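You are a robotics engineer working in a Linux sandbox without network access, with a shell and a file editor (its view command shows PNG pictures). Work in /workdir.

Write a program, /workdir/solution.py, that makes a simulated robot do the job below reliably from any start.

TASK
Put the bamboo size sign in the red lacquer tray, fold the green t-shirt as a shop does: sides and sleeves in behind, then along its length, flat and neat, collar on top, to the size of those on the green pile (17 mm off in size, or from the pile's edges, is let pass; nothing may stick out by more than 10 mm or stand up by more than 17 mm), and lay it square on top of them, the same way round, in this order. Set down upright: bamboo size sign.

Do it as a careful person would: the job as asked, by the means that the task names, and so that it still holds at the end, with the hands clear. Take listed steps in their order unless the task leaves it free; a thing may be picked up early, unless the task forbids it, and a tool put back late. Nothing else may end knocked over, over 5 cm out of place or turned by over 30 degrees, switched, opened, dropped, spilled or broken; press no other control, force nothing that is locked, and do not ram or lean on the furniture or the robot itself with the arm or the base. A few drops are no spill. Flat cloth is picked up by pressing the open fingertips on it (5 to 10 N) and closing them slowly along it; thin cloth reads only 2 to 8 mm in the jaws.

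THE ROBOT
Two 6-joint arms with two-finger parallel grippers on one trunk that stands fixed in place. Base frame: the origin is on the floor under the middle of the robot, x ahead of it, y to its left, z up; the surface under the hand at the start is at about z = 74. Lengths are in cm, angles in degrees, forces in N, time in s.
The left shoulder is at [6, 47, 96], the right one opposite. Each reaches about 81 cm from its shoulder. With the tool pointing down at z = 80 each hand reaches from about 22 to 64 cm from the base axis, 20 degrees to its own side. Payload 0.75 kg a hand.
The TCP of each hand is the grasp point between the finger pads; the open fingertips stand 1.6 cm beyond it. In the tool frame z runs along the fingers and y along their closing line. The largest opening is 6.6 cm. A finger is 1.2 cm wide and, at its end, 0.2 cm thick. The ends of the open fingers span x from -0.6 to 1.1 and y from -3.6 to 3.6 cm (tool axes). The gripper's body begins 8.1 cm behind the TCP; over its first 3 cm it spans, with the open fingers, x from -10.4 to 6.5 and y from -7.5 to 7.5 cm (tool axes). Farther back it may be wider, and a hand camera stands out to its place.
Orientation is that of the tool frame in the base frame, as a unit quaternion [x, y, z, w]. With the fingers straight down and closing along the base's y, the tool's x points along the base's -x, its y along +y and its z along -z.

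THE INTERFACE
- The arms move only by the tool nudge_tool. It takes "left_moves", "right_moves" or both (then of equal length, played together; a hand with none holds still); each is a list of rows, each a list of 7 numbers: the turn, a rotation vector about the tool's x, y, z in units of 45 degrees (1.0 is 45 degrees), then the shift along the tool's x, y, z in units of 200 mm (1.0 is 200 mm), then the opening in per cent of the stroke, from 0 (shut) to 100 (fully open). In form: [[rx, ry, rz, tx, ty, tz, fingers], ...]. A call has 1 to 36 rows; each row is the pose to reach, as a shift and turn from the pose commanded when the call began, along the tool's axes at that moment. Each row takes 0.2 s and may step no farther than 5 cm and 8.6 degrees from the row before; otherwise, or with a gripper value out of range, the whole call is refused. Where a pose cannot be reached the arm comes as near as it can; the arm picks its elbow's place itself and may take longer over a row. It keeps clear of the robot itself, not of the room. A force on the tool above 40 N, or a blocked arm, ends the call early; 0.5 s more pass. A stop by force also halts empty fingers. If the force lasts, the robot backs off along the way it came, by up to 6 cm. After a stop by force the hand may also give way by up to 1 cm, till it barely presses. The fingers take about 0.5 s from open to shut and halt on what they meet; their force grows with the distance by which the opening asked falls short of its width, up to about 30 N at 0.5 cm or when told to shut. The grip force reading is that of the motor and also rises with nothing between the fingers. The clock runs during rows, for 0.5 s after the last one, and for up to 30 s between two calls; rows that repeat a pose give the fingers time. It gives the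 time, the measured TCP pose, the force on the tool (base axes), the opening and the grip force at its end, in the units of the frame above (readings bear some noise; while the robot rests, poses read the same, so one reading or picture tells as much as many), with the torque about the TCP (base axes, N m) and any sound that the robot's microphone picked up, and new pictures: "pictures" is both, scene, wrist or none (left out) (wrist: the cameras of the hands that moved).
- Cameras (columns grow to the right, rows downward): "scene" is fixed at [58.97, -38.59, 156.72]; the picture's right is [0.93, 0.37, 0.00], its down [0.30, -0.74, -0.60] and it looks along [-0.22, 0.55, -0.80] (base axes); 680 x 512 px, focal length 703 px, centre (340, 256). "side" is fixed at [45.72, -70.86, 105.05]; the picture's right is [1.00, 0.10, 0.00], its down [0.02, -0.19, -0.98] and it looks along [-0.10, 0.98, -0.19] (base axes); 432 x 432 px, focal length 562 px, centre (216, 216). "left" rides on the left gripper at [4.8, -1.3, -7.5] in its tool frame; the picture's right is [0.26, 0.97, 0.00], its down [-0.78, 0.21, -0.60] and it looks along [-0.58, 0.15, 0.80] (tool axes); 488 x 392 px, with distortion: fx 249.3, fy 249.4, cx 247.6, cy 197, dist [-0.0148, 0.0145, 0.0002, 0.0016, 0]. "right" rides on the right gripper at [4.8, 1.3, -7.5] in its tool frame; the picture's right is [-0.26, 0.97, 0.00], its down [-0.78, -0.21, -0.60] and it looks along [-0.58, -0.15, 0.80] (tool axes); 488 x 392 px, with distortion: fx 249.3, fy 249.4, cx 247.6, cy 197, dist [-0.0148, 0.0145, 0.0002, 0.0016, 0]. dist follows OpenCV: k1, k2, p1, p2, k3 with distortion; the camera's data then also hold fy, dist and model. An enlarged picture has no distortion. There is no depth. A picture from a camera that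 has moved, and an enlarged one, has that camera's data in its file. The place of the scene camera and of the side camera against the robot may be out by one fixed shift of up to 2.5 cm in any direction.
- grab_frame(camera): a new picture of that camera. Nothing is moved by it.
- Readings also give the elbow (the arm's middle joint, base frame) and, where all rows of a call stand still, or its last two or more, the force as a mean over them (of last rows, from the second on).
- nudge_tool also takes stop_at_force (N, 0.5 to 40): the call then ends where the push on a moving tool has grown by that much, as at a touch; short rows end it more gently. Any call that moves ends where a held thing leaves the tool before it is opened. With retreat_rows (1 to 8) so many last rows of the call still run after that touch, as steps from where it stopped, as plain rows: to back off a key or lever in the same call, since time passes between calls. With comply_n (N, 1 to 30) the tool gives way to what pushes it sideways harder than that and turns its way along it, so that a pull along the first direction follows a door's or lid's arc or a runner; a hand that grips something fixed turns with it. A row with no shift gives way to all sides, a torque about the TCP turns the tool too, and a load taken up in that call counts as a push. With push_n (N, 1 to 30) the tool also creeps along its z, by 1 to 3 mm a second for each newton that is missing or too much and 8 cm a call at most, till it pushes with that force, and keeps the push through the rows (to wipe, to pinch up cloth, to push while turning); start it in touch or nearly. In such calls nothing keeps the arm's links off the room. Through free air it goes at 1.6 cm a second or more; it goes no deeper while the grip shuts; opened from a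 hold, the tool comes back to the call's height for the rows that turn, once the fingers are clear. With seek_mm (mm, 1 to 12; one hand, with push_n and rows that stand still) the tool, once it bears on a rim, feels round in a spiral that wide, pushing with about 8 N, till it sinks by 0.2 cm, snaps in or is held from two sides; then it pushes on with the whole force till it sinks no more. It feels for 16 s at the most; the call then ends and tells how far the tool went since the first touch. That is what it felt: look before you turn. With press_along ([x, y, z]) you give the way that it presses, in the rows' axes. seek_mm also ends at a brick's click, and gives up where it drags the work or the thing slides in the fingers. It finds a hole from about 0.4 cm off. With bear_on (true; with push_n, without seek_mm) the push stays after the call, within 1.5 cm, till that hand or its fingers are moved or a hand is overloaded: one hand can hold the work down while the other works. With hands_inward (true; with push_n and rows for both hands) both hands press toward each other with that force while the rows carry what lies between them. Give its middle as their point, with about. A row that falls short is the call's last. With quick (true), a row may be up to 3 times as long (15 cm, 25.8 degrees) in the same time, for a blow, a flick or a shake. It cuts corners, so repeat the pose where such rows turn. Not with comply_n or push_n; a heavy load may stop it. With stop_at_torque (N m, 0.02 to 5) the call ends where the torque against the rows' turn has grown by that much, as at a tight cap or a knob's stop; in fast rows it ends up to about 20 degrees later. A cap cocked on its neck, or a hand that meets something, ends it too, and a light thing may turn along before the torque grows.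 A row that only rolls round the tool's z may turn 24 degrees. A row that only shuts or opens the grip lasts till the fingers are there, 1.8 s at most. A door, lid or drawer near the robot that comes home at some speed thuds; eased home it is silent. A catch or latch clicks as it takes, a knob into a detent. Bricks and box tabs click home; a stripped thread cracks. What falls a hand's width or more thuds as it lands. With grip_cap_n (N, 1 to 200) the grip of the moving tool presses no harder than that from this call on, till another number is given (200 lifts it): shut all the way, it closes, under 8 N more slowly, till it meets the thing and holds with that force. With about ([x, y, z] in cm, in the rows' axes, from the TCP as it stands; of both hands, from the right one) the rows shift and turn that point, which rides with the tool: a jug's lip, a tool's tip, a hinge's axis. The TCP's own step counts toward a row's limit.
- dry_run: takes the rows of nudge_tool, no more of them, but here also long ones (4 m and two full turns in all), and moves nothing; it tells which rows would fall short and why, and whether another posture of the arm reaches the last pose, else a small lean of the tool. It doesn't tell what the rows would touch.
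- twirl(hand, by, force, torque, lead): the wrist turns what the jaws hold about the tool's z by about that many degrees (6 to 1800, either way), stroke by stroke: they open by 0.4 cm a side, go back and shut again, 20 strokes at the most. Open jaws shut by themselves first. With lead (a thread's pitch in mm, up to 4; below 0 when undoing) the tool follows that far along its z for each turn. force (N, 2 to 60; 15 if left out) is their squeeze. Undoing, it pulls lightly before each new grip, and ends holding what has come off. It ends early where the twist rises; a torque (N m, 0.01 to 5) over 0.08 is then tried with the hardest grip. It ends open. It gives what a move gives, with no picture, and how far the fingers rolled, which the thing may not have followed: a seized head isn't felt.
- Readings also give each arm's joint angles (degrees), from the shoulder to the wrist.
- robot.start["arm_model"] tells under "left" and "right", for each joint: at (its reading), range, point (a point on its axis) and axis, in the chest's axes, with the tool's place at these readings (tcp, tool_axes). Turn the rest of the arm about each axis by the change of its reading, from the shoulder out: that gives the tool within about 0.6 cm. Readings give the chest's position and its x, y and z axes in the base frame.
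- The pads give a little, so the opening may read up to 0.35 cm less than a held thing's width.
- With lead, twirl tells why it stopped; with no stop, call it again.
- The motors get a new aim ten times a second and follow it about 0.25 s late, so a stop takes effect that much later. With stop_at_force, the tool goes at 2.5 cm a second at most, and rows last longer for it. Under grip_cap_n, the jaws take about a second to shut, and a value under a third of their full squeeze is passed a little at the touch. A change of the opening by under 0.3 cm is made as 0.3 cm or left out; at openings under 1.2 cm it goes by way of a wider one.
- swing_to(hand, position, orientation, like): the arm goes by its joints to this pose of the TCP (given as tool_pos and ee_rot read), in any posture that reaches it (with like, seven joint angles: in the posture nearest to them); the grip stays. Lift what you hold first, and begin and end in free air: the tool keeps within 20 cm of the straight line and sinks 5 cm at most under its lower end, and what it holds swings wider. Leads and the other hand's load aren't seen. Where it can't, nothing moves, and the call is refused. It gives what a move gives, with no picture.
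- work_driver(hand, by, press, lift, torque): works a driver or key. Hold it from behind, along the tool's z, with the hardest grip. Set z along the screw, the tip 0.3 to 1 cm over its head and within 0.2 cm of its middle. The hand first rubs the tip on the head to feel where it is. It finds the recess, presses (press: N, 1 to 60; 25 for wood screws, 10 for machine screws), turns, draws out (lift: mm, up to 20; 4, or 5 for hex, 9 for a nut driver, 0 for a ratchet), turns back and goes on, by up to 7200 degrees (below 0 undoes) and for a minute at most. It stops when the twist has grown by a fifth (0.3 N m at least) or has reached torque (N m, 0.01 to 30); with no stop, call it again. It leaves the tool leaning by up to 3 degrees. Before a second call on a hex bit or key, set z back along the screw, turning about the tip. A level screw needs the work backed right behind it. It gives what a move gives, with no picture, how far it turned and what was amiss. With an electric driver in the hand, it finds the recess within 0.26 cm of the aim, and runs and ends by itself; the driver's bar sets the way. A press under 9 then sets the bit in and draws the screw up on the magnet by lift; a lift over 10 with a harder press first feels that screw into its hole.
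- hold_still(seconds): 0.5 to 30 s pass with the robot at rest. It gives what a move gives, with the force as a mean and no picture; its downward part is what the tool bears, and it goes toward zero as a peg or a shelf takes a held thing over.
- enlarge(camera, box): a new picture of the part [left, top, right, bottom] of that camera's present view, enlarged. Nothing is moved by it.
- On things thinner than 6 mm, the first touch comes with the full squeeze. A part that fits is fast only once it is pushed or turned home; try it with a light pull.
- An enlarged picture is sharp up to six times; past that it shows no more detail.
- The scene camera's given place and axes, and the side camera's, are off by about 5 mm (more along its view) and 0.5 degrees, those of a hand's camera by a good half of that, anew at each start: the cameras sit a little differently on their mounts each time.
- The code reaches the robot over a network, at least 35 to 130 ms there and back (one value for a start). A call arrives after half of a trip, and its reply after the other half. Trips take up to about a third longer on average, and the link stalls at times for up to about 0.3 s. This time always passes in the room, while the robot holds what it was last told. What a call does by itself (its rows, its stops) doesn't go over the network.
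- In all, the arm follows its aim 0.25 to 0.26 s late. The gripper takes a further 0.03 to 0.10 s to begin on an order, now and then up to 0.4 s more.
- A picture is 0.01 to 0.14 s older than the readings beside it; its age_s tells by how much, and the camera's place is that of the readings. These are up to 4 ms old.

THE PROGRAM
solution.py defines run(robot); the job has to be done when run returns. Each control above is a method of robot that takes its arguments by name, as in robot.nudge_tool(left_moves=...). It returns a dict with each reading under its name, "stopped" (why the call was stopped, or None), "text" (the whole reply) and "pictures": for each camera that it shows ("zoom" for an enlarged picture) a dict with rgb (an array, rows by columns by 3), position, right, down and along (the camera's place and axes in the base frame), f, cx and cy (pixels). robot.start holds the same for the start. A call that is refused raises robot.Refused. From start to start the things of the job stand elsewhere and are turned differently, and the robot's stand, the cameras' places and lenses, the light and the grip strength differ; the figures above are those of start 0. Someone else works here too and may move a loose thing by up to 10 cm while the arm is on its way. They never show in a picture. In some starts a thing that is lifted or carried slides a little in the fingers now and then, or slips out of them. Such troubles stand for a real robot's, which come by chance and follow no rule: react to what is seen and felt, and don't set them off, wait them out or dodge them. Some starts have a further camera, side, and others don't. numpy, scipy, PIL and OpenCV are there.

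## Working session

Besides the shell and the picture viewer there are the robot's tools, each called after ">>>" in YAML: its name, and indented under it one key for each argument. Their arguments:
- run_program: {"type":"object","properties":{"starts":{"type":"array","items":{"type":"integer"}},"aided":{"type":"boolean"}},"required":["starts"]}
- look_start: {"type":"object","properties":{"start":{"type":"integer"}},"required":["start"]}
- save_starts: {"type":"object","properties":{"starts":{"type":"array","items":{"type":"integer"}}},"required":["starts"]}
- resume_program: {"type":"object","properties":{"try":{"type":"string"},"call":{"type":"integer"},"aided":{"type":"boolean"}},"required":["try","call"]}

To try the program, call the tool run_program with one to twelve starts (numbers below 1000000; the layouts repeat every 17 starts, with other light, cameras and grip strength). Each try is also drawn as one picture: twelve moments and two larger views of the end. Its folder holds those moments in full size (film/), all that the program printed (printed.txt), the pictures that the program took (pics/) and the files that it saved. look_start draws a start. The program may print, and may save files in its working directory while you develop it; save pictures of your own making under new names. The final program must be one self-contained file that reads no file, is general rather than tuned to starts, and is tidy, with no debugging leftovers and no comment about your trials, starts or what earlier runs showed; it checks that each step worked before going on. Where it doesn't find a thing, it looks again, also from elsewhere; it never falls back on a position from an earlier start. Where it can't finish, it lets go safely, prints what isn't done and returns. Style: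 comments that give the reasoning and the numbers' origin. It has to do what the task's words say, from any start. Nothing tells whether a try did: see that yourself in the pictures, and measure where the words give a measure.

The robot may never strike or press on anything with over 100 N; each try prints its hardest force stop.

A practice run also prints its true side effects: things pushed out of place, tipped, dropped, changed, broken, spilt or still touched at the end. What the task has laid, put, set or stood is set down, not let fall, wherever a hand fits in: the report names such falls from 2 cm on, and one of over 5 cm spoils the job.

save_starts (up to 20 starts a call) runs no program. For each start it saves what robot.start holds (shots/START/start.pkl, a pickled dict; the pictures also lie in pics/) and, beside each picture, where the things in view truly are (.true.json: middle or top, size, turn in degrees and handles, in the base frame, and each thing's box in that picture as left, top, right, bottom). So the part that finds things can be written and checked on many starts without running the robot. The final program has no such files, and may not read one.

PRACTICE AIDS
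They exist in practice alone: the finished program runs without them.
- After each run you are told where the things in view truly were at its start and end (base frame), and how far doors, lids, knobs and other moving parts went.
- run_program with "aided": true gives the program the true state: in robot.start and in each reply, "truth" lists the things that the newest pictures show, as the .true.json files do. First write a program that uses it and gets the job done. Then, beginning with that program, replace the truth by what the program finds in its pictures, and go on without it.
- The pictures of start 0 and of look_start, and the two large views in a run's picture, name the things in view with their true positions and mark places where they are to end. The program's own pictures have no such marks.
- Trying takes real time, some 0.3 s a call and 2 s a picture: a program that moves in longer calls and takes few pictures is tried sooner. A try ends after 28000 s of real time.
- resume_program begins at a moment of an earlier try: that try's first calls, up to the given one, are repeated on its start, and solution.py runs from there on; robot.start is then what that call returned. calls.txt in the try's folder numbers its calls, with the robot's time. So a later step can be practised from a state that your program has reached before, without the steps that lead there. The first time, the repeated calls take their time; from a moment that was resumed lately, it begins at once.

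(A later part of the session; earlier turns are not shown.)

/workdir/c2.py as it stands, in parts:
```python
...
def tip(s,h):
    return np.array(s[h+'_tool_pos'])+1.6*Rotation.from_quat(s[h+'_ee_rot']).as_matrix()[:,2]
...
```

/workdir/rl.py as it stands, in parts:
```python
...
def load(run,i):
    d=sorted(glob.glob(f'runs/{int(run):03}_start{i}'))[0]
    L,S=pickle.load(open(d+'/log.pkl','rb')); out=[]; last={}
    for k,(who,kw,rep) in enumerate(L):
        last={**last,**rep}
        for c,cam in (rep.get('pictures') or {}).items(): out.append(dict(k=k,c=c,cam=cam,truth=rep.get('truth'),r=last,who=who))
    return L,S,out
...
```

>>> run_program:
  starts: [511,512,513,514,516,517,518,519,520,521,522,526]
  aided: false

```text
start 511: the program ran to its end; ended at 190 s after 174 calls; force stops 0; side effects: none; picture: runs/020_start511/film.png
truly, at the start (base frame, cm): bamboo size sign middle [32.7, 29.7, 80.9], turned -89.0 degrees; red lacquer tray top [58.6, 30.2, 74.5], turned -65.0 degrees; green t-shirt middle [46.5, -10.8, 74.2], its own corners (two of the hem, then the upper outer ends) [[23.5, 6.0, 74.2], [23.2, -27.2, 74.2], [57.8, -36.1, 74.3], [58.2, 14.3, 74.3]], the middle of its top edge [66.8, -11.0, 74.2], 100% lying open; folded green t-shirt middle [33.0, 30.0, 77.1], turned -93.0 degrees; folded green t-shirt middle [34.0, 28.9, 75.0], turned -96.0 degrees; lacquer tray middle [58.6, 30.2, 74.6], turned -65.0 degrees; tea towel middle [37.4, 53.1, 75.4], its own corners [[40.0, 51.5, 74.1], [45.5, 47.7, 74.1], [32.6, 45.9, 74.1], [26.9, 62.8, 74.7]], 37% lying open
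truly, at the end (base frame, cm): bamboo size sign middle [59.3, 29.6, 77.2], turned -63.0 degrees; red lacquer tray top [58.6, 30.2, 74.5], turned -65.0 degrees; green t-shirt middle [32.4, 30.0, 79.3], its own corners (two of the hem, then the upper outer ends) [[42.2, 31.2, 78.9], [40.7, 25.0, 79.1], [35.4, 35.4, 79.4], [38.2, 25.4, 80.1]], the middle of its top edge [44.1, 28.5, 78.3], 28% lying open; folded green t-shirt middle [33.6, 29.3, 77.1], turned -94.0 degrees; folded green t-shirt middle [34.8, 29.0, 75.0], turned -94.0 degrees; tea towel middle [37.4, 53.1, 75.4], its own corners [[40.0, 51.5, 74.1], [45.5, 47.7, 74.1], [32.6, 45.9, 74.1], [26.9, 62.8, 74.7]], 37% lying open

start 512: the program ran to its end; ended at 195 s after 174 calls; force stops 0; side effects: none; picture: runs/020_start512/film.png
truly, at the start (base frame, cm): bamboo size sign middle [33.1, 32.9, 80.9], turned -81.0 degrees; red lacquer tray top [63.3, 33.7, 74.5], turned -67.0 degrees; green t-shirt middle [47.5, -6.2, 74.2], its own corners (two of the hem, then the upper outer ends) [[24.6, 10.7, 74.2], [24.2, -22.6, 74.2], [58.7, -31.6, 74.3], [59.2, 18.9, 74.2]], the middle of its top edge [67.8, -6.5, 74.2], 100% lying open; folded green t-shirt middle [33.4, 33.3, 77.1], turned -85.0 degrees; folded green t-shirt middle [34.8, 32.9, 75.0], turned -87.0 degrees; tea towel middle [37.4, 58.1, 75.4], its own corners [[40.0, 56.5, 74.1], [45.5, 52.7, 74.1], [32.6, 50.9, 74.1], [26.9, 67.8, 74.7]], 37% lying open; lacquer tray middle [63.3, 33.7, 74.6], turned -67.0 degrees
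truly, at the end (base frame, cm): bamboo size sign middle [64.4, 33.1, 77.2], turned -65.0 degrees; red lacquer tray top [63.3, 33.7, 74.5], turned -67.0 degrees; green t-shirt middle [31.1, 35.7, 79.2], its own corners (two of the hem, then the upper outer ends) [[38.6, 41.5, 78.7], [39.4, 32.6, 78.8], [31.7, 41.0, 79.4], [39.8, 34.9, 78.7]], the middle of its top edge [43.6, 37.6, 78.0], 31% lying open; folded green t-shirt middle [32.2, 35.0, 77.1], turned -81.0 degrees; folded green t-shirt middle [33.8, 35.7, 75.0], turned -83.0 degrees

start 513: the program ran to its end; ended at 193 s after 173 calls; force stops 0; side effects: none; picture: runs/020_start513/film.png
truly, at the start (base frame, cm): bamboo size sign middle [33.2, 32.7, 80.9], turned -82.0 degrees; red lacquer tray top [57.6, 32.3, 74.5], turned -81.0 degrees; green t-shirt middle [47.0, -6.0, 74.2], its own corners (two of the hem, then the upper outer ends) [[25.9, 13.2, 74.2], [22.1, -19.9, 74.2], [55.6, -32.3, 74.3], [61.2, 17.8, 74.3]], the middle of its top edge [67.2, -8.2, 74.2], 100% lying open; folded green t-shirt middle [33.5, 33.0, 77.1], turned -86.0 degrees; folded green t-shirt middle [34.8, 32.5, 75.0], turned -89.0 degrees; tea towel middle [37.4, 58.1, 75.4], its own corners [[40.0, 56.5, 74.1], [45.5, 52.7, 74.1], [32.6, 50.9, 74.1], [26.9, 67.8, 74.7]], 37% lying open; lacquer tray middle [57.6, 32.3, 74.6], turned -81.0 degrees
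truly, at the end (base frame, cm): bamboo size sign middle [57.7, 32.6, 77.2], turned -85.0 degrees; red lacquer tray top [57.6, 32.3, 74.5], turned -81.0 degrees; green t-shirt middle [32.5, 32.1, 79.2], its own corners (two of the hem, then the upper outer ends) [[42.2, 33.5, 78.8], [41.1, 27.3, 79.1], [37.8, 34.5, 79.1], [38.3, 28.0, 79.5]], the middle of its top edge [44.2, 32.9, 78.3], 29% lying open; folded green t-shirt middle [33.8, 32.3, 77.1], turned -92.0 degrees; folded green t-shirt middle [35.1, 32.0, 75.0], turned -92.0 degrees

start 514: the program ran to its end; ended at 209 s after 183 calls; force stops 1, the hardest at 40 N; side effects: none; picture: runs/020_start514/film.png
truly, at the start (base frame, cm): bamboo size sign middle [33.1, 30.3, 80.9], turned -85.0 degrees; red lacquer tray top [62.0, 31.5, 74.5], turned -59.0 degrees; green t-shirt middle [47.4, -6.9, 74.2], its own corners (two of the hem, then the upper outer ends) [[26.2, 12.2, 74.2], [22.6, -20.9, 74.2], [56.1, -33.2, 74.3], [61.3, 16.9, 74.2]], the middle of its top edge [67.6, -9.1, 74.2], 100% lying open; folded green t-shirt middle [33.4, 30.6, 77.1], turned -89.0 degrees; folded green t-shirt middle [34.5, 29.9, 75.0], turned -91.0 degrees; lacquer tray middle [62.0, 31.5, 74.6], turned -59.0 degrees; tea towel middle [37.4, 58.1, 75.4], its own corners [[40.0, 56.5, 74.1], [45.5, 52.7, 74.1], [32.6, 50.9, 74.1], [26.9, 67.8, 74.7]], 37% lying open
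truly, at the end (base frame, cm): bamboo size sign middle [62.0, 31.7, 77.2], turned -58.0 degrees; red lacquer tray top [62.0, 31.5, 74.5], turned -59.0 degrees; green t-shirt middle [33.2, 30.5, 79.3], its own corners (two of the hem, then the upper outer ends) [[43.4, 33.5, 79.2], [42.4, 24.9, 78.8], [37.1, 34.1, 79.6], [39.0, 25.9, 79.7]], the middle of its top edge [44.5, 31.1, 78.5], 29% lying open; folded green t-shirt middle [33.9, 30.6, 77.1], turned -90.0 degrees; folded green t-shirt middle [35.1, 30.6, 75.0], turned -91.0 degrees
Trying again: a hand has met something.

start 516: the program ran to its end; ended at 199 s after 173 calls; force stops 0; side effects: none; picture: runs/020_start516/film.png
truly, at the start (base frame, cm): bamboo size sign middle [33.4, 32.3, 80.9], turned -81.0 degrees; red lacquer tray top [58.5, 34.1, 74.5], turned -100.0 degrees; green t-shirt middle [47.4, -5.6, 74.2], its own corners (two of the hem, then the upper outer ends) [[25.5, 12.8, 74.2], [23.1, -20.4, 74.2], [57.0, -31.5, 74.3], [60.5, 18.7, 74.3]], the middle of its top edge [67.6, -7.0, 74.2], 100% lying open; folded green t-shirt middle [33.7, 32.6, 77.1], turned -85.0 degrees; folded green t-shirt middle [35.0, 32.2, 75.0], turned -87.0 degrees; lacquer tray middle [58.5, 34.1, 74.6], turned -100.0 degrees; tea towel middle [37.4, 58.1, 75.4], its own corners [[40.0, 56.5, 74.1], [45.5, 52.7, 74.1], [32.6, 50.9, 74.1], [26.9, 67.8, 74.7]], 37% lying open
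truly, at the end (base frame, cm): bamboo size sign middle [59.1, 34.1, 77.2], turned -99.0 degrees; red lacquer tray top [58.5, 34.1, 74.5], turned -100.0 degrees; green t-shirt middle [31.0, 31.9, 79.2], its own corners (two of the hem, then the upper outer ends) [[42.1, 38.1, 78.5], [40.8, 28.1, 79.1], [32.0, 36.8, 79.1], [37.6, 29.1, 79.8]], the middle of its top edge [42.2, 32.3, 78.6], 29% lying open; folded green t-shirt middle [33.6, 31.5, 77.1], turned -85.0 degrees; folded green t-shirt middle [34.9, 32.0, 75.0], turned -85.0 degrees

start 517: the program ran to its end; ended at 212 s after 179 calls; force stops 0; side effects: none; picture: runs/020_start517/film.png
truly, at the start (base frame, cm): bamboo size sign middle [33.0, 31.4, 80.9], turned -90.0 degrees; red lacquer tray top [62.0, 36.7, 74.5], turned -90.0 degrees; green t-shirt middle [45.7, -7.1, 74.2], its own corners (two of the hem, then the upper outer ends) [[25.3, 12.9, 74.2], [20.3, -20.0, 74.2], [53.2, -33.8, 74.3], [60.9, 16.1, 74.3]], the middle of its top edge [65.8, -10.2, 74.2], 100% lying open; folded green t-shirt middle [33.3, 31.7, 77.1], turned -94.0 degrees; folded green t-shirt middle [34.3, 30.4, 75.0], turned -97.0 degrees; lacquer tray middle [62.0, 36.7, 74.6], turned -90.0 degrees; tea towel middle [37.4, 58.1, 75.4], its own corners [[40.0, 56.5, 74.1], [45.5, 52.7, 74.1], [32.6, 50.9, 74.1], [26.9, 67.8, 74.7]], 37% lying open
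truly, at the end (base frame, cm): bamboo size sign middle [62.3, 36.1, 77.2], turned -81.0 degrees; red lacquer tray top [62.0, 36.7, 74.5], turned -90.0 degrees; green t-shirt middle [32.4, 31.5, 79.4], its own corners (two of the hem, then the upper outer ends) [[43.3, 31.9, 78.5], [40.6, 25.7, 78.7], [35.5, 37.4, 79.3], [37.6, 25.8, 79.8]], the middle of its top edge [43.5, 28.4, 78.3], 27% lying open; folded green t-shirt middle [34.1, 31.0, 77.1], turned -101.0 degrees; folded green t-shirt middle [35.2, 30.0, 75.0], turned -102.0 degrees

start 518: the program ran to its end; ended at 194 s after 173 calls; force stops 0; side effects: none; picture: runs/020_start518/film.png
truly, at the start (base frame, cm): bamboo size sign middle [28.7, 32.2, 80.9], turned -86.0 degrees; red lacquer tray top [55.6, 29.4, 74.5], turned -85.0 degrees; green t-shirt middle [41.5, -6.7, 74.2], its own corners (two of the hem, then the upper outer ends) [[18.7, 10.4, 74.2], [18.0, -22.9, 74.2], [52.5, -32.2, 74.3], [53.5, 18.3, 74.3]], the middle of its top edge [61.8, -7.1, 74.2], 100% lying open; folded green t-shirt middle [29.1, 32.6, 77.1], turned -90.0 degrees; folded green t-shirt middle [30.1, 31.7, 75.0], turned -92.0 degrees; lacquer tray middle [55.6, 29.4, 74.6], turned -85.0 degrees; tea towel middle [32.4, 58.1, 75.4], its own corners [[35.0, 56.5, 74.1], [40.5, 52.7, 74.1], [27.6, 50.9, 74.1], [21.9, 67.8, 74.7]], 37% lying open
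truly, at the end (base frame, cm): bamboo size sign middle [56.3, 29.7, 77.2], turned -82.0 degrees; red lacquer tray top [55.6, 29.4, 74.5], turned -85.0 degrees; green t-shirt middle [29.3, 31.6, 79.3], its own corners (two of the hem, then the upper outer ends) [[39.2, 35.9, 79.1], [39.0, 29.1, 79.0], [31.1, 38.3, 79.2], [34.8, 26.6, 80.6]], the middle of its top edge [40.9, 30.5, 78.3], 28% lying open; folded green t-shirt middle [30.3, 31.6, 77.1], turned -89.0 degrees; folded green t-shirt middle [31.4, 31.7, 75.0], turned -89.0 degrees

start 519: the program ran to its end; ended at 205 s after 174 calls; force stops 0; side effects: none; picture: runs/020_start519/film.png
truly, at the start (base frame, cm): bamboo size sign middle [32.8, 29.7, 80.9], turned -90.0 degrees; red lacquer tray top [60.4, 32.7, 74.5], turned -95.0 degrees; green t-shirt middle [47.2, -7.0, 74.2], its own corners (two of the hem, then the upper outer ends) [[25.8, 11.9, 74.2], [22.5, -21.3, 74.2], [56.2, -33.2, 74.3], [61.1, 17.0, 74.3]], the middle of its top edge [67.4, -8.9, 74.2], 100% lying open; folded green t-shirt middle [33.1, 30.0, 77.1], turned -93.0 degrees; folded green t-shirt middle [34.1, 28.8, 75.0], turned -96.0 degrees; lacquer tray middle [60.4, 32.7, 74.6], turned -95.0 degrees; tea towel middle [37.4, 58.1, 75.4], its own corners [[40.0, 56.5, 74.1], [45.5, 52.7, 74.1], [32.6, 50.9, 74.1], [26.9, 67.8, 74.7]], 37% lying open
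truly, at the end (base frame, cm): bamboo size sign middle [60.9, 32.8, 77.2], turned -93.0 degrees; red lacquer tray top [60.4, 32.7, 74.5], turned -95.0 degrees; green t-shirt middle [32.1, 30.2, 79.3], its own corners (two of the hem, then the upper outer ends) [[43.0, 34.4, 78.8], [41.4, 24.5, 78.8], [33.9, 36.0, 79.3], [37.7, 25.5, 80.2]], the middle of its top edge [43.3, 28.3, 78.3], 28% lying open; folded green t-shirt middle [33.6, 29.5, 77.1], turned -93.0 degrees; folded green t-shirt middle [34.7, 29.1, 75.0], turned -94.0 degrees

start 520: the program ran to its end; ended at 195 s after 184 calls; force stops 0; side effects: none; picture: runs/020_start520/film.png
truly, at the start (base frame, cm): bamboo size sign middle [37.9, 29.6, 80.9], turned -79.0 degrees; red lacquer tray top [62.3, 30.3, 74.5], turned -81.0 degrees; green t-shirt middle [51.0, -12.2, 74.2], its own corners (two of the hem, then the upper outer ends) [[30.7, 7.8, 74.2], [25.6, -25.1, 74.2], [58.4, -38.8, 74.2], [66.2, 11.0, 74.3]], the middle of its top edge [71.1, -15.3, 74.2], 100% lying open; folded green t-shirt middle [38.1, 29.9, 77.1], turned -83.0 degrees; folded green t-shirt middle [39.5, 29.7, 75.0], turned -86.0 degrees; tea towel middle [42.4, 53.1, 75.4], its own corners [[45.0, 51.5, 74.1], [50.5, 47.7, 74.1], [37.6, 45.9, 74.1], [31.9, 62.8, 74.7]], 37% lying open; lacquer tray middle [62.3, 30.3, 74.6], turned -81.0 degrees
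truly, at the end (base frame, cm): bamboo size sign middle [62.5, 30.6, 77.2], turned -83.0 degrees; red lacquer tray top [62.3, 30.3, 74.5], turned -81.0 degrees; green t-shirt middle [42.7, 30.0, 79.2], its own corners (two of the hem, then the upper outer ends) [[50.6, 34.1, 76.0], [51.3, 27.8, 77.3], [44.7, 36.1, 79.4], [49.6, 26.7, 79.8]], the middle of its top edge [52.2, 30.4, 75.1], 25% lying open; folded green t-shirt middle [38.0, 29.7, 77.1], turned -83.0 degrees; folded green t-shirt middle [39.6, 30.4, 75.0], turned -83.0 degrees
Not done: lay the t-shirt square on the pile; the t-shirt doesn't lie square on the pile.

start 521: the program ran to its end; ended at 198 s after 173 calls; force stops 0; side effects: none; picture: runs/020_start521/film.png
truly, at the start (base frame, cm): bamboo size sign middle [32.4, 30.2, 80.9], turned -88.0 degrees; red lacquer tray top [60.3, 30.7, 74.5], turned -63.0 degrees; green t-shirt middle [47.9, -5.9, 74.2], its own corners (two of the hem, then the upper outer ends) [[25.9, 12.2, 74.2], [23.7, -21.1, 74.2], [57.7, -31.9, 74.3], [61.0, 18.5, 74.3]], the middle of its top edge [68.2, -7.2, 74.2], 100% lying open; folded green t-shirt middle [32.7, 30.5, 77.1], turned -92.0 degrees; folded green t-shirt middle [33.7, 29.5, 75.0], turned -94.0 degrees; lacquer tray middle [60.3, 30.7, 74.6], turned -63.0 degrees; tea towel middle [37.4, 58.1, 75.4], its own corners [[40.0, 56.5, 74.1], [45.5, 52.7, 74.1], [32.6, 50.9, 74.1], [26.9, 67.8, 74.7]], 37% lying open
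truly, at the end (base frame, cm): bamboo size sign middle [60.2, 30.8, 77.2], turned -62.0 degrees; red lacquer tray top [60.3, 30.7, 74.5], turned -63.0 degrees; green t-shirt middle [31.4, 30.3, 79.3], its own corners (two of the hem, then the upper outer ends) [[43.2, 35.5, 78.7], [41.2, 25.4, 79.3], [33.9, 35.4, 79.4], [36.0, 25.0, 80.1]], the middle of its top edge [42.8, 28.8, 78.5], 28% lying open; folded green t-shirt middle [33.0, 29.9, 77.1], turned -93.0 degrees; folded green t-shirt middle [34.2, 29.5, 75.0], turned -93.0 degrees

start 522: the program ran to its end; ended at 190 s after 174 calls; force stops 0; side effects: none; picture: runs/020_start522/film.png
truly, at the start (base frame, cm): bamboo size sign middle [38.3, 30.3, 80.9], turned -87.0 degrees; red lacquer tray top [60.5, 34.6, 74.5], turned -98.0 degrees; green t-shirt middle [49.4, -10.7, 74.2], its own corners (two of the hem, then the upper outer ends) [[27.4, 7.4, 74.2], [25.2, -25.8, 74.2], [59.2, -36.7, 74.3], [62.5, 13.7, 74.3]], the middle of its top edge [69.7, -12.1, 74.2], 100% lying open; folded green t-shirt middle [38.7, 30.6, 77.1], turned -91.0 degrees; folded green t-shirt middle [39.7, 29.7, 75.0], turned -93.0 degrees; tea towel middle [42.4, 53.1, 75.4], its own corners [[45.0, 51.5, 74.1], [50.5, 47.7, 74.1], [37.6, 45.9, 74.1], [31.9, 62.8, 74.7]], 37% lying open; lacquer tray middle [60.5, 34.6, 74.6], turned -98.0 degrees
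truly, at the end (base frame, cm): bamboo size sign middle [61.3, 35.0, 77.2], turned -95.0 degrees; red lacquer tray top [60.5, 34.6, 74.5], turned -98.0 degrees; green t-shirt middle [37.6, 30.3, 79.4], its own corners (two of the hem, then the upper outer ends) [[47.1, 31.5, 79.9], [47.3, 26.1, 79.0], [39.8, 36.3, 79.1], [43.2, 25.6, 79.8]], the middle of its top edge [48.7, 29.0, 78.5], 27% lying open; folded green t-shirt middle [38.8, 30.5, 77.1], turned -90.0 degrees; folded green t-shirt middle [39.9, 30.3, 75.0], turned -91.0 degrees

start 526: the program ran to its end; ended at 198 s after 175 calls; force stops 0; side effects: none; picture: runs/020_start526/film.png
truly, at the start (base frame, cm): bamboo size sign middle [38.4, 31.2, 80.9], turned -90.0 degrees; red lacquer tray top [65.3, 29.7, 74.5], turned -93.0 degrees; green t-shirt middle [50.4, -12.1, 74.2], its own corners (two of the hem, then the upper outer ends) [[29.4, 7.2, 74.2], [25.5, -25.9, 74.2], [58.8, -38.5, 74.3], [64.7, 11.6, 74.3]], the middle of its top edge [70.6, -14.4, 74.2], 100% lying open; folded green t-shirt middle [38.7, 31.5, 77.1], turned -94.0 degrees; folded green t-shirt middle [39.7, 30.2, 75.0], turned -96.0 degrees; lacquer tray middle [65.3, 29.7, 74.6], turned -93.0 degrees; tea towel middle [42.4, 53.1, 75.4], its own corners [[45.0, 51.5, 74.1], [50.5, 47.7, 74.1], [37.6, 45.9, 74.1], [31.9, 62.8, 74.7]], 37% lying open
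truly, at the end (base frame, cm): bamboo size sign middle [64.8, 29.2, 77.2], turned -86.0 degrees; red lacquer tray top [65.3, 29.7, 74.5], turned -93.0 degrees; green t-shirt middle [36.9, 31.3, 79.3], its own corners (two of the hem, then the upper outer ends) [[48.4, 33.0, 78.6], [46.0, 26.7, 79.1], [38.7, 36.1, 79.1], [43.4, 26.9, 79.7]], the middle of its top edge [47.8, 29.8, 78.9], 27% lying open; folded green t-shirt middle [39.3, 31.0, 77.1], turned -96.0 degrees; folded green t-shirt middle [40.4, 30.2, 75.0], turned -97.0 degrees
```

```bash
cd /workdir; grep -A60 '== lay_on_pile' runs/020_start520/log.txt | cut -c1-330 | sed -n 14,48p; echo; grep -B8 -A5 'STOP' runs/020_start514/log.txt | cut -c1-260; grep -c TEXT runs/020_*/log.txt | tr '\n' ' '; ls runs/020_start514
```

```text
  # grips [4.4, -7.05] [3.92, 6.75]
[134] lay_on_pile.carry.reach t=151.8 | l [44.1, 6.9, 100.0] F=[-9, 8, -4] w=0.73 g=9 | r [45.2, -7.4, 99.9] F=[-9, -5, -3] w=0.71 g=21
[135] lay_on_pile.carry.reach t=155.1 | l [50.7, 30.1, 99.8] F=[7, -5, 0] w=0.71 g=9 | r [52.0, 15.6, 99.0] F=[-4, -2, 6] w=0.69 g=20
   TEXT ["right hand out of reach, approached as far as the arm can: row 13 (row 13: the arm can't take that pose from this posture; short by 0.6 cm and 2.0 degrees)"]
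[136] lay_on_pile.carry.reach t=155.9 | l [50.8, 31.0, 98.4] F=[6, -5, 0] w=0.71 g=9 | r [52.1, 16.3, 98.3] F=[-5, -1, 5] w=0.69 g=20
   TEXT ["right hand out of reach, approached as far as the arm can: row 1 (row 1: the arm can't take that pose from this posture; short by 0.7 cm and 1.0 degrees)"]
  # lag [0.0, 0.0, 0.0] [0.0, 0.0, 0.0]
[137] lay_on_pile.carry.reach t=157.9 | l [51.2, 32.5, 94.2] F=[0, -4, 3] w=0.71 g=9 | r [52.7, 17.6, 93.7] F=[-1, -3, 6] w=0.69 g=20
  # lag [-0.22, 0.03, -0.79] [-0.05, -0.02, -0.28]
[140] lay_on_pile.carry.reach t=159.8 | l [45.0, 32.4, 92.2] F=[6, -6, -1] w=0.71 g=9 | r [47.5, 17.2, 92.6] F=[8, 18, -3] w=0.69 g=20
   TEXT ['right hand out of reach, approached as far as the arm can: row 5 (row 5: joint 4 at its end (1 is at the shoulder); short by 1.3 cm and 4.0 degrees)']
[142] lay_on_pile.carry.reach t=160.9 | l [43.7, 32.4, 91.3] F=[2, -2, -2] w=0.71 g=9 | r [46.8, 17.2, 92.2] F=[8, 16, -2] w=0.69 g=20
   TEXT ['right hand out of reach, approached as far as the arm can: row 1 (row 1: joint 4 at its end (1 is at the shoulder); short by 0.6 cm and 3.0 degrees)']
[143] lay_on_pile.carry.reach t=161.8 | l [42.3, 32.2, 90.1] F=[5, -5, 0] w=0.71 g=9 | r [45.8, 17.0, 91.0] F=[8, 16, -4] w=0.67 g=20
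   TEXT ['right hand out of reach, approached as far as the arm can: row 2 (row 2: joint 4 at its end (1 is at the shoulder); short by 1.3 cm and 4.0 degrees)']
  # lag [0.0, 0.0, 0.0] [0.0, 0.0, 0.0]
[144] lay_on_pile.carry.reach t=163.0 | l [39.7, 31.5, 87.7] F=[2, -1, 2] w=0.71 g=8 | r [43.5, 16.6, 88.9] F=[7, 17, -3] w=0.67 g=20
   TEXT ['right hand out of reach, approached as far as the arm can: row 3 (row 3: joint 4 at its end (1 is at the shoulder); short by 1.2 cm and 4.0 degrees)']
  # lag [0.0, 0.0, 0.0] [0.0, 0.0, 0.0]
[147] lay_on_pile.carry.reach t=164.0 | l [38.8, 31.4, 86.7] F=[2, -2, 2] w=0.71 g=9 | r [42.6, 16.5, 88.3] F=[6, 15, -4] w=0.67 g=20
   TEXT ['right hand out of reach, approached as far as the arm can: row 2 (row 2: joint 4 at its end (1 is at the shoulder); short by 0.8 cm and 3.0 degrees)']
[148] lay_on_pile.carry.reach t=165.0 | l [37.6, 31.3, 85.8] F=[2, -4, 2] w=0.71 g=9 | r [41.9, 16.4, 87.7] F=[5, 13, -3] w=0.67 g=20
   TEXT ['right hand out of reach, approached as far as the arm can: row 2 (row 2: joint 4 at its end (1 is at the shoulder); short by 0.7 cm and 4.0 degrees)']
[153] attempt.lay_on_pile.let_go t=166.9 | l [37.5, 31.1, 85.9] F=[0, -1, 0] w=3.02 g=0 | r [42.3, 16.2, 87.7] F=[5, 12, -1] w=2.98 g=0
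[155] lay_on_pile.let_go.shift t=167.9 | l [34.2, 31.3, 85.8] F=[6, -2, -2] w=3.02 g=0 | r [39.5, 15.5, 89.8] F=[6, 12, -2] w=2.98 g=0
[156] lay_on_pile.let_go.shift t=169.1 | l [34.3, 31.2, 92.2] F=[0, 0, -4] w=3.02 g=0 | r [39.8, 15.4, 96.0] F=[0, 0, -3] w=2.98 g=0
[159] attempt.lay_on_pile.reach t=170.0 | l [33.9, 31.0, 91.7] F=[0, 0, 3] w=3.02 g=0 | r [39.4, 15.2, 95.7] F=[0, -3, -3] w=2.98 g=0
   TEXT ['right hand out of reach, approached as far as the arm can: row 1 (row 1: joint 4 at its end (1 is at the shoulder); short by 1.1 cm and 3.0 degrees)']
[160] attempt.lay_on_pile.shift t=172.2 | l [34.3, 30.8, 87.5] F=[1, -1, 3] w=2.02 g=0 | r [40.0, 16.6, 92.6] F=[-8, -13, -1] w=1.99 g=0
[161] attempt.lay_on_pile.shift t=173.7 | l [34.2, 30.8, 93.3] F=[0, 0, -4] w=2.02 g=0 | r [40.3, 16.7, 97.5] F=[0, 2, -3] w=1.99 g=0
[164] lay_on_pile.look.shift t=174.8 | l [34.5, 37.9, 101.6] F=[1, -1, -3] w=2.02 g=0 | r [40.5, 12.8, 102.2] F=[8, 13, 2] w=1.99 g=0
   TEXT ['right hand out of reach, approached as far as the arm can: row 2 (row 2: joint 4 at its end (1 is at the shoulder); short by 5.4 cm and 1.0 degrees)']
[165] lay_on_pile.look.travel t=176.0 | l [34.1, 38.2, 103.5] F=[0, 1, -4] w=6.53 g=0 | r [40.4, 12.6, 102.3] F=[6, 12, 1] w=6.55 g=0
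   TEXT ['right hand out of reach, approached as far as the arm can: row 1 (row 1: joint 4 at its end (1 is at the shoulder); short by 6.4 cm and 20.0 degrees)']
[166] lay_on_pile.look.settle t=177.4 | l [31.0, 39.2, 115.4] F=[-4, 2, -5] w=6.53 g=0

[104] fold_in_half.let_go.shift t=125.2 | l [28.3, 3.1, 83.4] F=[0, -1, -4] w=2.37 g=0 | r [28.6, -7.8, 83.6] F=[0, 1, -4] w=2.37 g=0
[105] fold_in_half.look.shift t=126.4 | l [28.7, 13.4, 96.5] F=[4, -4, 0] w=2.37 g=0 | r [29.2, -18.4, 96.5] F=[3, 3, 0] w=2.37 g=0
[106] fold_in_half.look.travel t=129.4 | l [31.0, 37.5, 114.8] F=[0, -1, -2] w=6.56 g=0 | r [40.1, -36.7, 112.3] F=[0, 1, -2] w=6.56 g=0
[107] fold_in_half.look.settle t=130.3 | l [31.0, 38.8, 115.3] F=[-2, 0, -4] w=6.56 g=0
  # packet [47.99, -2.39, 178.24] [9.27, 9.24] [9.13, 9.28] [-0.13, 0.13] [21.11, 0.41]
== fetch_pile (after call 111) cpu=3.2
[112] fetch_pile.push_pile.travel t=132.3 | l [33.4, 42.4, 87.4] F=[0, 0, 2] w=6.56 g=0
[113] attempt.fetch_pile.push_pile t=133.7 | l [33.4, 42.3, 77.4] F=[1, -1, 2] w=6.56 g=0
[114] attempt.fetch_pile.push_pile t=136.9 STOP=stopped in row 13 (left hand): the force on the tool passed its limit at 40 N (the readings are from after the stop); the commanded pose is now the measured one | l [34.1, 34.8, 75.5] F=[2, 0, 0] w=6.56 g=0
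   TEXT ['stopped in row 13 (left hand): the force on the tool passed its limit at 40 N (the readings are from after the stop); the commanded pose is now the measured one']
  # MISSED a hand has met something
[115] attempt.put_back t=137.9 | l [34.1, 34.9, 75.5] F=[2, 0, 0] w=6.56 g=0
[116] attempt.put_back.shift t=139.3 | l [33.5, 35.0, 84.0] F=[0, -1, -4] w=6.56 g=0
[117] attempt.look.travel t=141.2 | l [30.7, 39.2, 115.8] F=[-3, 2, -4] w=6.56 g=0 | r [40.1, -36.8, 112.4] F=[1, 0, 0] w=6.56 g=0
runs/020_start511/log.txt:0 runs/020_start512/log.txt:0 runs/020_start513/log.txt:0 runs/020_start514/log.txt:1 runs/020_start516/log.txt:0 runs/020_start517/log.txt:1 runs/020_start518/log.txt:0 runs/020_start519/log.txt:0 runs/020_start520/log.txt:11 runs/020_start521/log.txt:0 runs/020_start522/log.txt:0 runs/020_start526/log.txt:0 calls.txt
film
film.png
log.pkl
log.txt
pics
printed.txt
solution.py
```

```bash
cd /workdir; cat > t44.py <<'EOF'
from rl import *
run,i,h,a,b=sys.argv[1:6]
L,S,P=load(run,i)
for k in range(int(a),int(b)):
    w,kw,r=L[k]
    if h+'_moves' in kw: print(k,w[-22:],r[h+'_joint angles'],tip(r,h).round(1))
EOF
python3 t44.py 20 520 right 133 145; python3 t44.py 20 522 right 133 145; python3 t44.py 20 526 right 133 147; python3 -c "
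from rl import *
L,S,P=load(20,520); print([j['range'] for j in L[0][2]['arm_model']['right']['joints']] if 'joints' in L[0][2]['arm_model']['right'] else L[0][2]['arm_model']['right'])"; grep -B3 -A6 TEXT runs/020_start517/log.txt | cut -c1-250; cat kin.py; grep -h '# pile\|# packet' runs/020_start520/log.txt
```

```text
134 ay_on_pile.carry.reach [36.5, 30.1, 0.0, 59.4, 23.9, 77.4, 119.9] [45.2 -7.4 99.9]
135 ay_on_pile.carry.reach [53.1, 51.8, 0.0, 49.9, 59.7, 2.4, 71.3] [52.  15.6 99. ]
136 ay_on_pile.carry.reach [53.7, 54.0, 0.0, 47.6, 60.8, 1.1, 69.6] [52.1 16.3 98.3]
137 ay_on_pile.carry.reach [54.9, 62.2, 0.0, 39.6, 115.7, -3.0, 12.0] [52.7 17.6 93.7]
140 ay_on_pile.carry.reach [57.7, 56.6, 0.0, 40.1, 175.1, -25.3, -42.6] [47.5 17.2 92.6]
142 ay_on_pile.carry.reach [58.1, 56.2, 0.0, 41.1, 175.5, -26.0, -41.6] [46.8 17.2 92.2]
143 ay_on_pile.carry.reach [58.8, 56.0, 0.0, 42.1, 175.0, -27.8, -39.9] [45.8 17.  91. ]
144 ay_on_pile.carry.reach [60.1, 54.8, 0.0, 45.7, 175.5, -30.1, -37.8] [43.5 16.6 88.9]
133 ay_on_pile.carry.reach [34.7, 28.0, 0.0, 62.7, 23.7, 75.3, 121.3] [ 46.1  -9.  100.1]
134 ay_on_pile.carry.reach [55.8, 54.1, 0.0, 44.2, -30.4, 17.5, 163.3] [52.  14.9 95.9]
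135 ay_on_pile.carry.reach [56.2, 58.0, 0.0, 41.1, -28.1, 19.4, 161.5] [51.8 15.4 92.7]
138 ay_on_pile.carry.reach [59.8, 51.9, 0.0, 44.6, -6.3, 33.6, 149.3] [44.1 16.  92.6]
140 ay_on_pile.carry.reach [63.1, 55.1, 0.0, 44.0, 3.4, 46.3, 149.2] [36.8 15.8 85.8]
141 ay_on_pile.carry.reach [64.3, 58.5, 0.0, 42.8, 2.3, 48.1, 150.8] [35.3 15.6 82.1]
144 ay_on_pile.carry.reach [62.1, 59.6, 0.0, 44.0, 24.8, 51.5, 142.7] [31.3 16.  80.9]
134 ay_on_pile.carry.reach [36.3, 24.7, 0.0, 68.1, 23.3, 72.4, 122.7] [ 44.3  -8.8 100.1]
135 ay_on_pile.carry.reach [58.1, 51.8, 0.0, 41.4, -25.0, 37.2, 162.1] [49.6 12.7 95.5]
136 ay_on_pile.carry.reach [58.1, 53.6, 0.0, 41.4, -26.2, 35.4, 163.3] [49.9 13.  93.7]
139 ay_on_pile.carry.reach [61.7, 51.2, 0.0, 42.8, -12.7, 45.0, 160.2] [42.7 14.1 92.2]
141 ay_on_pile.carry.reach [65.5, 55.9, 0.0, 41.1, -3.1, 54.2, 161.5] [35.2 14.8 85.4]
142 ay_on_pile.carry.reach [66.9, 55.9, 0.0, 46.8, -4.2, 47.9, 163.8] [33.8 15.1 82.5]
145 ay_on_pile.carry.reach [65.1, 59.1, 0.0, 44.9, 18.3, 53.3, 157.1] [29.1 15.5 80. ]
{'at': [62.37, 27.47, 0.0, 55.02, 0.04, 98.84, 62.03], 'range': [[-175.0, 175.0], [-104.0, 70.0], [0.0, 0.0], [2.0, 178.0], [-175.0, 175.0], [-105.0, 126.0], [-175.0, 175.0]], 'point': [[6.0, -47.0, -4.81], [6.0, -47.0, 0.0], [6.0, -47.0, 0.0], [14.87, -30.06, 23.87], [24.07, -12.49, 26.48], [28.66, -3.71, 27.79], [28.54, -3.92, 17.32]], 'axis': [[0.0, 0.0, 1.0], [-0.8859, 0.4638, 0.0], [0.0, 0.0, 0.0], [-0.8859, 0.4638, 0.0], [0.4598, 0.8784, 0.1306], [-0.886, 0.4637, 0.0007], [-0.0114, -0.0203, -0.9997]], 'slides': [False, False, False, False, False, False, False], 'tcp': [28.44, -4.11, 7.82], 'tool_axes': [[-0.9999, -0.0052, 0.0108], [-0.0054, 0.9998, -0.0203], [-0.0107, -0.0203, -0.9997]]}
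[145] lay_on_pile.carry.reach t=175.4 | l [32.5, 28.2, 85.5] F=[1, 0, 3] w=0.72 g=27 | r [29.4, 14.1, 86.1] F=[1, 0, 2] w=0.72 g=11
  # lag [-0.33, 0.97, 0.54] [-0.22, 0.58, 0.46]
[146] lay_on_pile.carry.reach t=176.3 | l [32.0, 28.3, 84.3] F=[0, 0, 3] w=0.72 g=27 | r [29.3, 14.1, 86.0] F=[0, 1, 2] w=0.72 g=12
   TEXT ['right hand out of reach, approached as far as the arm can: row 1 (row 1: joint 6 at its end (1 is at the shoulder); short by 1.5 cm and 1.0 degrees)']
  # lag [0.0, 0.0, 0.0] [0.0, 0.0, 0.0]
[149] lay_on_pile.carry.reach t=179.3 | l [26.2, 29.4, 80.3] F=[-3, 0, 2] w=0.72 g=28 | r [23.0, 15.1, 80.2] F=[-2, -5, 1] w=0.72 g=11
[154] attempt.lay_on_pile.let_go t=186.5 | l [26.1, 29.5, 80.2] F=[-2, 1, 1] w=3.0 g=0 | r [23.1, 15.0, 80.1] F=[1, 2, 0] w=3.04 g=0
[156] lay_on_pile.let_go.shift t=187.7 | l [23.4, 30.2, 80.6] F=[5, -2, -2] w=3.04 g=0 | r [21.4, 15.0, 80.4] F=[5, 8, -3] w=3.0 g=0
[157] lay_on_pile.let_go.shift t=189.1 | l [23.3, 30.3, 87.2] F=[0, -1, -4] w=3.04 g=0 | r [20.4, 15.4, 86.7] F=[1, 2, -2] w=3.04 g=0
[160] attempt.lay_on_pile.reach t=190.4 | l [25.6, 29.6, 84.1] F=[0, -1, 2] w=3.04 g=0 | r [22.1, 15.5, 84.2] F=[-1, 0, 2] w=3.04 g=0
from lib0 import *
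UPPER,FORE,HAND=30.59,30.0,19.97
def joints(h,p,R):
    w=p-HAND*R[:,2]-SH[h]; r=np.hypot(w[0],w[1]); d=min(np.linalg.norm(w),UPPER+FORE-1e-3)
    up=np.arctan2(w[2],r)+np.arccos((UPPER**2+d*d-FORE**2)/(2*UPPER*d))
    el=np.pi-np.arccos((UPPER**2+FORE**2-d*d)/(2*UPPER*FORE))
    yaw=np.arctan2(w[1],w[0])
    F=Rot.from_euler('ZY',[yaw,np.pi/2-up+el]).as_matrix()
    return np.degrees([yaw,up,el,*Rot.from_matrix(F.T@R).as_euler('ZYZ')])
  # packet [47.86, -0.49, 183.76] [8.71, 8.69] [8.75, 9.13] [-0.29, 0.25] [21.34, 0.17]
  # pile [0.88, 0.64, 1.0] [38.52, 23.8, 6.94] [40.02, 23.62, 7.02]
  # packet [47.89, -0.48, 183.81] [8.7, 8.71] [8.72, 9.14] [-0.22, 0.22] [21.37, 0.15]
  # pile [0.44, 0.35, 0.66] [38.13, 29.94, 7.18] [39.84, 29.98, 6.33] [41.68, 30.3, 4.86]
```

```bash
cd /workdir && for d in runs/020_* runs/019_*; do echo ${d#runs/} $(grep 'attempt.fetch_pile.push_pile\|attempt.return_pile.push_pile' $d/log.txt | awk 'NR%3==2' | sed 's/.*| l//; s/w=.*//') $(grep '# poses' $d/log.txt | cut -d']' -f3) $(grep '# pile' $d/log.txt | cut -d']' -f2); done; grep -A14 'MISSED' runs/020_start514/log.txt | cut -c1-200 | tail -11; python3 -c "
from rl import *
L,S,P=load(20,514); print(L[114][2]['text'][:900])"
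```

```text
020_start511 [33.4, 30.7, 75.6] F=[-2, 4, 3] [33.1, 20.2, 74.6] F=[4, -7, -1] [32.99, 30.14, -2.58 [32.9, 21.68, -4.41 [32.57, 29.79, -7.2
020_start512 [35.3, 31.3, 75.9] F=[-2, 10, 15] [34.0, 24.7, 74.6] F=[3, -5, -4] [33.69, 33.53, 5.85 [34.21, 21.7, 3.46 [33.53, 34.08, 3.59
020_start513 [33.4, 31.0, 75.2] F=[-5, 2, 2] [33.4, 23.2, 74.7] F=[4, -6, -3] [33.23, 33.12, 5.08 [33.09, 22.18, -2.04 [32.82, 32.63, 1.32
020_start514 [34.1, 34.8, 75.5] F=[2, 0, 0] [32.9, 32.9, 86.6] F=[0, -1, -4] [33.0, 18.7, 86.4] F=[1, 1, -4] [32.87, 30.51, 2.31 [32.69, 25.02, -2.45 [32.91, 21.43, -4.14 [32.79, 30.47, -4.18
020_start516 [34.5, 30.9, 75.4] F=[-4, 7, 8] [33.8, 22.0, 74.6] F=[4, -6, -3] [33.71, 32.1, 5.46 [33.76, 20.57, 3.46 [33.61, 32.06, 5.93
020_start517 [33.5, 30.4, 75.2] F=[-4, 2, 2] [32.4, 21.9, 74.7] F=[3, -5, -4] [33.07, 31.57, -4.0 [31.79, 20.89, -12.68 [33.03, 31.22, -13.81
020_start518 [29.9, 30.6, 75.5] F=[-4, 10, 13] [30.8, 22.7, 74.8] F=[3, -6, -3] [29.72, 32.69, 0.03 [31.08, 22.12, 1.76 [31.47, 32.22, 1.75
020_start519 [33.6, 32.2, 75.4] F=[-4, 7, 8] [33.1, 20.2, 74.4] F=[4, -7, -4] [32.99, 30.13, -2.91 [33.0, 23.13, -3.94 [33.37, 29.98, -0.35
020_start520 [39.0, 33.0, 75.4] F=[-3, 8, 10] [39.0, 20.4, 74.7] F=[5, -7, -2] [38.28, 30.1, 7.77 [38.52, 23.8, 6.94 [38.13, 29.94, 7.18
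020_start521 [32.8, 30.5, 75.0] F=[-3, 1, 4] [32.1, 20.9, 74.8] F=[3, -6, -4] [32.43, 30.58, -1.04 [32.02, 21.88, -3.98 [32.63, 30.17, -0.79
020_start522 [39.6, 32.1, 75.3] F=[-4, 5, 8] [39.1, 21.2, 74.7] F=[4, -6, -3] [38.77, 31.2, 0.13 [38.87, 23.44, -0.7 [38.53, 30.73, -2.3
020_start526 [38.9, 30.9, 75.2] F=[-4, 3, 2] [37.8, 21.4, 74.6] F=[5, -7, -4] [38.81, 31.29, -2.61 [37.71, 21.46, -8.19 [39.8, 31.06, -4.03
019_start408 [34.1, 32.4, 75.6] F=[-3, 4, 6] [33.5, 21.4, 74.7] F=[4, -6, -4] [33.55, 31.27, 3.6 [33.5, 22.77, 1.3 [34.71, 31.43, 3.36
019_start409 [33.9, 32.5, 75.3] F=[-4, 7, 11] [33.0, 20.2, 74.8] F=[4, -7, -4] [33.33, 30.13, -2.64 [33.12, 23.6, -4.36 [32.5, 29.79, -1.78
019_start410 [35.3, 33.0, 75.7] F=[-5, 10, 14] [34.8, 24.2, 74.8] F=[4, -6, -3] [33.99, 33.27, 5.54 [34.86, 23.02, 5.54 [33.81, 33.79, 6.02
019_start411 [33.6, 32.2, 75.1] F=[-4, 3, 2] [33.4, 23.4, 74.8] F=[4, -6, -4] [33.43, 33.24, 4.27 [32.97, 23.51, -3.03 [33.85, 32.74, -1.92
019_start412 [33.7, 32.5, 75.4] F=[-3, 5, 6] [32.5, 21.1, 74.2] F=[3, -6, -4] [33.1, 30.87, 1.83 [32.31, 22.94, -4.6 [33.34, 31.14, -3.16
019_start413 [33.0, 32.3, 75.1] F=[-4, 2, 2] [33.1, 22.8, 74.8] F=[3, -6, -4] [32.77, 32.76, 4.97 [32.93, 22.92, 1.33 [33.21, 32.67, 2.25
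019_start416 [29.8, 32.2, 75.2] F=[-4, 2, 3] [30.2, 23.2, 74.9] F=[3, -7, -3] [29.9, 32.83, 0.09 [30.58, 23.8, 1.18 [30.48, 32.47, 3.13
019_start418 [38.8, 32.7, 75.4] F=[-3, 3, 3] [38.7, 20.3, 74.6] F=[5, -7, -4] [38.07, 30.1, 7.45 [38.2, 23.41, 6.97 [38.18, 29.79, 6.37
019_start420 [39.8, 33.1, 75.4] F=[-5, 7, 11] [39.3, 20.6, 74.6] F=[5, -7, -4] [38.96, 30.32, -0.07 [39.4, 23.71, -0.3 [39.39, 30.0, 0.69
019_start422 [33.1, 32.4, 75.6] F=[-2, 7, 9] [32.7, 20.7, 74.8] F=[3, -8, -4] [32.43, 30.22, 1.67 [32.35, 23.03, -0.27 [32.89, 29.96, -0.59
019_start423 [34.3, 32.9, 75.5] F=[-5, 8, 12] [33.0, 20.4, 75.0] F=[4, -8, -2] [33.14, 30.35, 5.84 [32.79, 23.1, 0.36 [33.33, 30.27, 0.48
019_start424 [39.2, 32.6, 75.3] F=[-2, 4, 6] [37.7, 21.9, 74.6] F=[5, -7, -3] [38.44, 31.88, -2.81 [37.69, 23.63, -7.61 [38.04, 31.53, -9.91
  # pile [0.79, 0.55, 1.0] [32.69, 25.02, -2.45] [34.19, 24.65, -2.76]
[121] fetch_pile.push_pile.travel t=143.2 | l [33.1, 37.0, 87.8] F=[0, -1, 2] w=6.56 g=0
[122] attempt.fetch_pile.push_pile t=144.6 | l [33.1, 36.9, 77.6] F=[1, -1, 3] w=6.56 g=0
[123] attempt.fetch_pile.push_pile t=147.5 | l [33.5, 31.0, 75.4] F=[-3, 6, 5] w=6.56 g=0
[124] attempt.fetch_pile.push_pile t=148.9 | l [32.9, 32.9, 86.6] F=[0, -1, -4] w=6.56 g=0
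[125] push_pile.look.travel t=150.7 | l [30.7, 39.3, 115.9] F=[-3, 2, -4] w=6.56 g=0 | r [40.1, -36.8, 112.4] F=[0, -1, 0] w=6.56 g=0
  # pile [0.78, 0.6, 1.0] [32.91, 21.43, -4.14] [34.4, 20.92, -4.29]
== lay_on_pile (after call 128) cpu=3.5
  # packet [47.99, -2.44, 177.79] [9.19, 9.21] [9.14, 9.52] [-0.16, 0.16] [21.1, 0.53]
[129] lay_on_pile.hover.travel t=153.6 | l [26.7, 29.4, 89.9] F=[0, -1, 2] w=6.56 g=0 | r [24.8, 14.7, 88.4] F=[-4, -10, 0] w=6.56 g=0
[130] attempt.lay_on_pile.hover t=155.0 | l [26.4, 29.4, 82.9] F=[0, 0, 3] w=6.56 g=0 | r [25.1, 15.1, 81.8] F=[-1, 1, 3] w=6.56 g=0
time: 136.9
left_tool_pos: [34.07, 35.54, 76.97]
left_ee_rot: [0.68, 0.698, -0.155, 0.163]
left_force: [2.2, -0.4, -0.2]
left_torque: [0.04, -0.04, 0.02]
left_width: 6.56
left_gripper_force: 0.1
left_joint angles: [5.6, 19.4, 0.0, 136.5, 54.2, 32.3, -131.6]
left_elbow: [21.49, 45.51, 122.31]
right_tool_pos: [40.17, -36.79, 114.04]
right_ee_rot: [-0.626, 0.78, 0.009, -0.006]
right_force: [1.1, -0.4, -0.7]
right_torque: [0.03, -0.07, 0.04]
right_width: 6.56
right_gripper_force: 0.0
right_joint angles: [16.3, 2.4, 0.0, 71.5, 0.7, 107.1, -61.1]
right_elbow: [12.9, -45.0, 125.69]
left joints allow a turn about the tool's z of: [40.0, -300.0]
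chest position: [-0.02, -0.01, 96.0]
chest axes: [[1.0, 0.0, 0.0], [0.0, 1.0, 0.0], [0.0, 0.0, 1.0]]
stops so far: 1, the hardest at 40 N
stopped in row 13 (left hand): the force on the tool passed its limit at 40 N (the readings are from after the stop);
```

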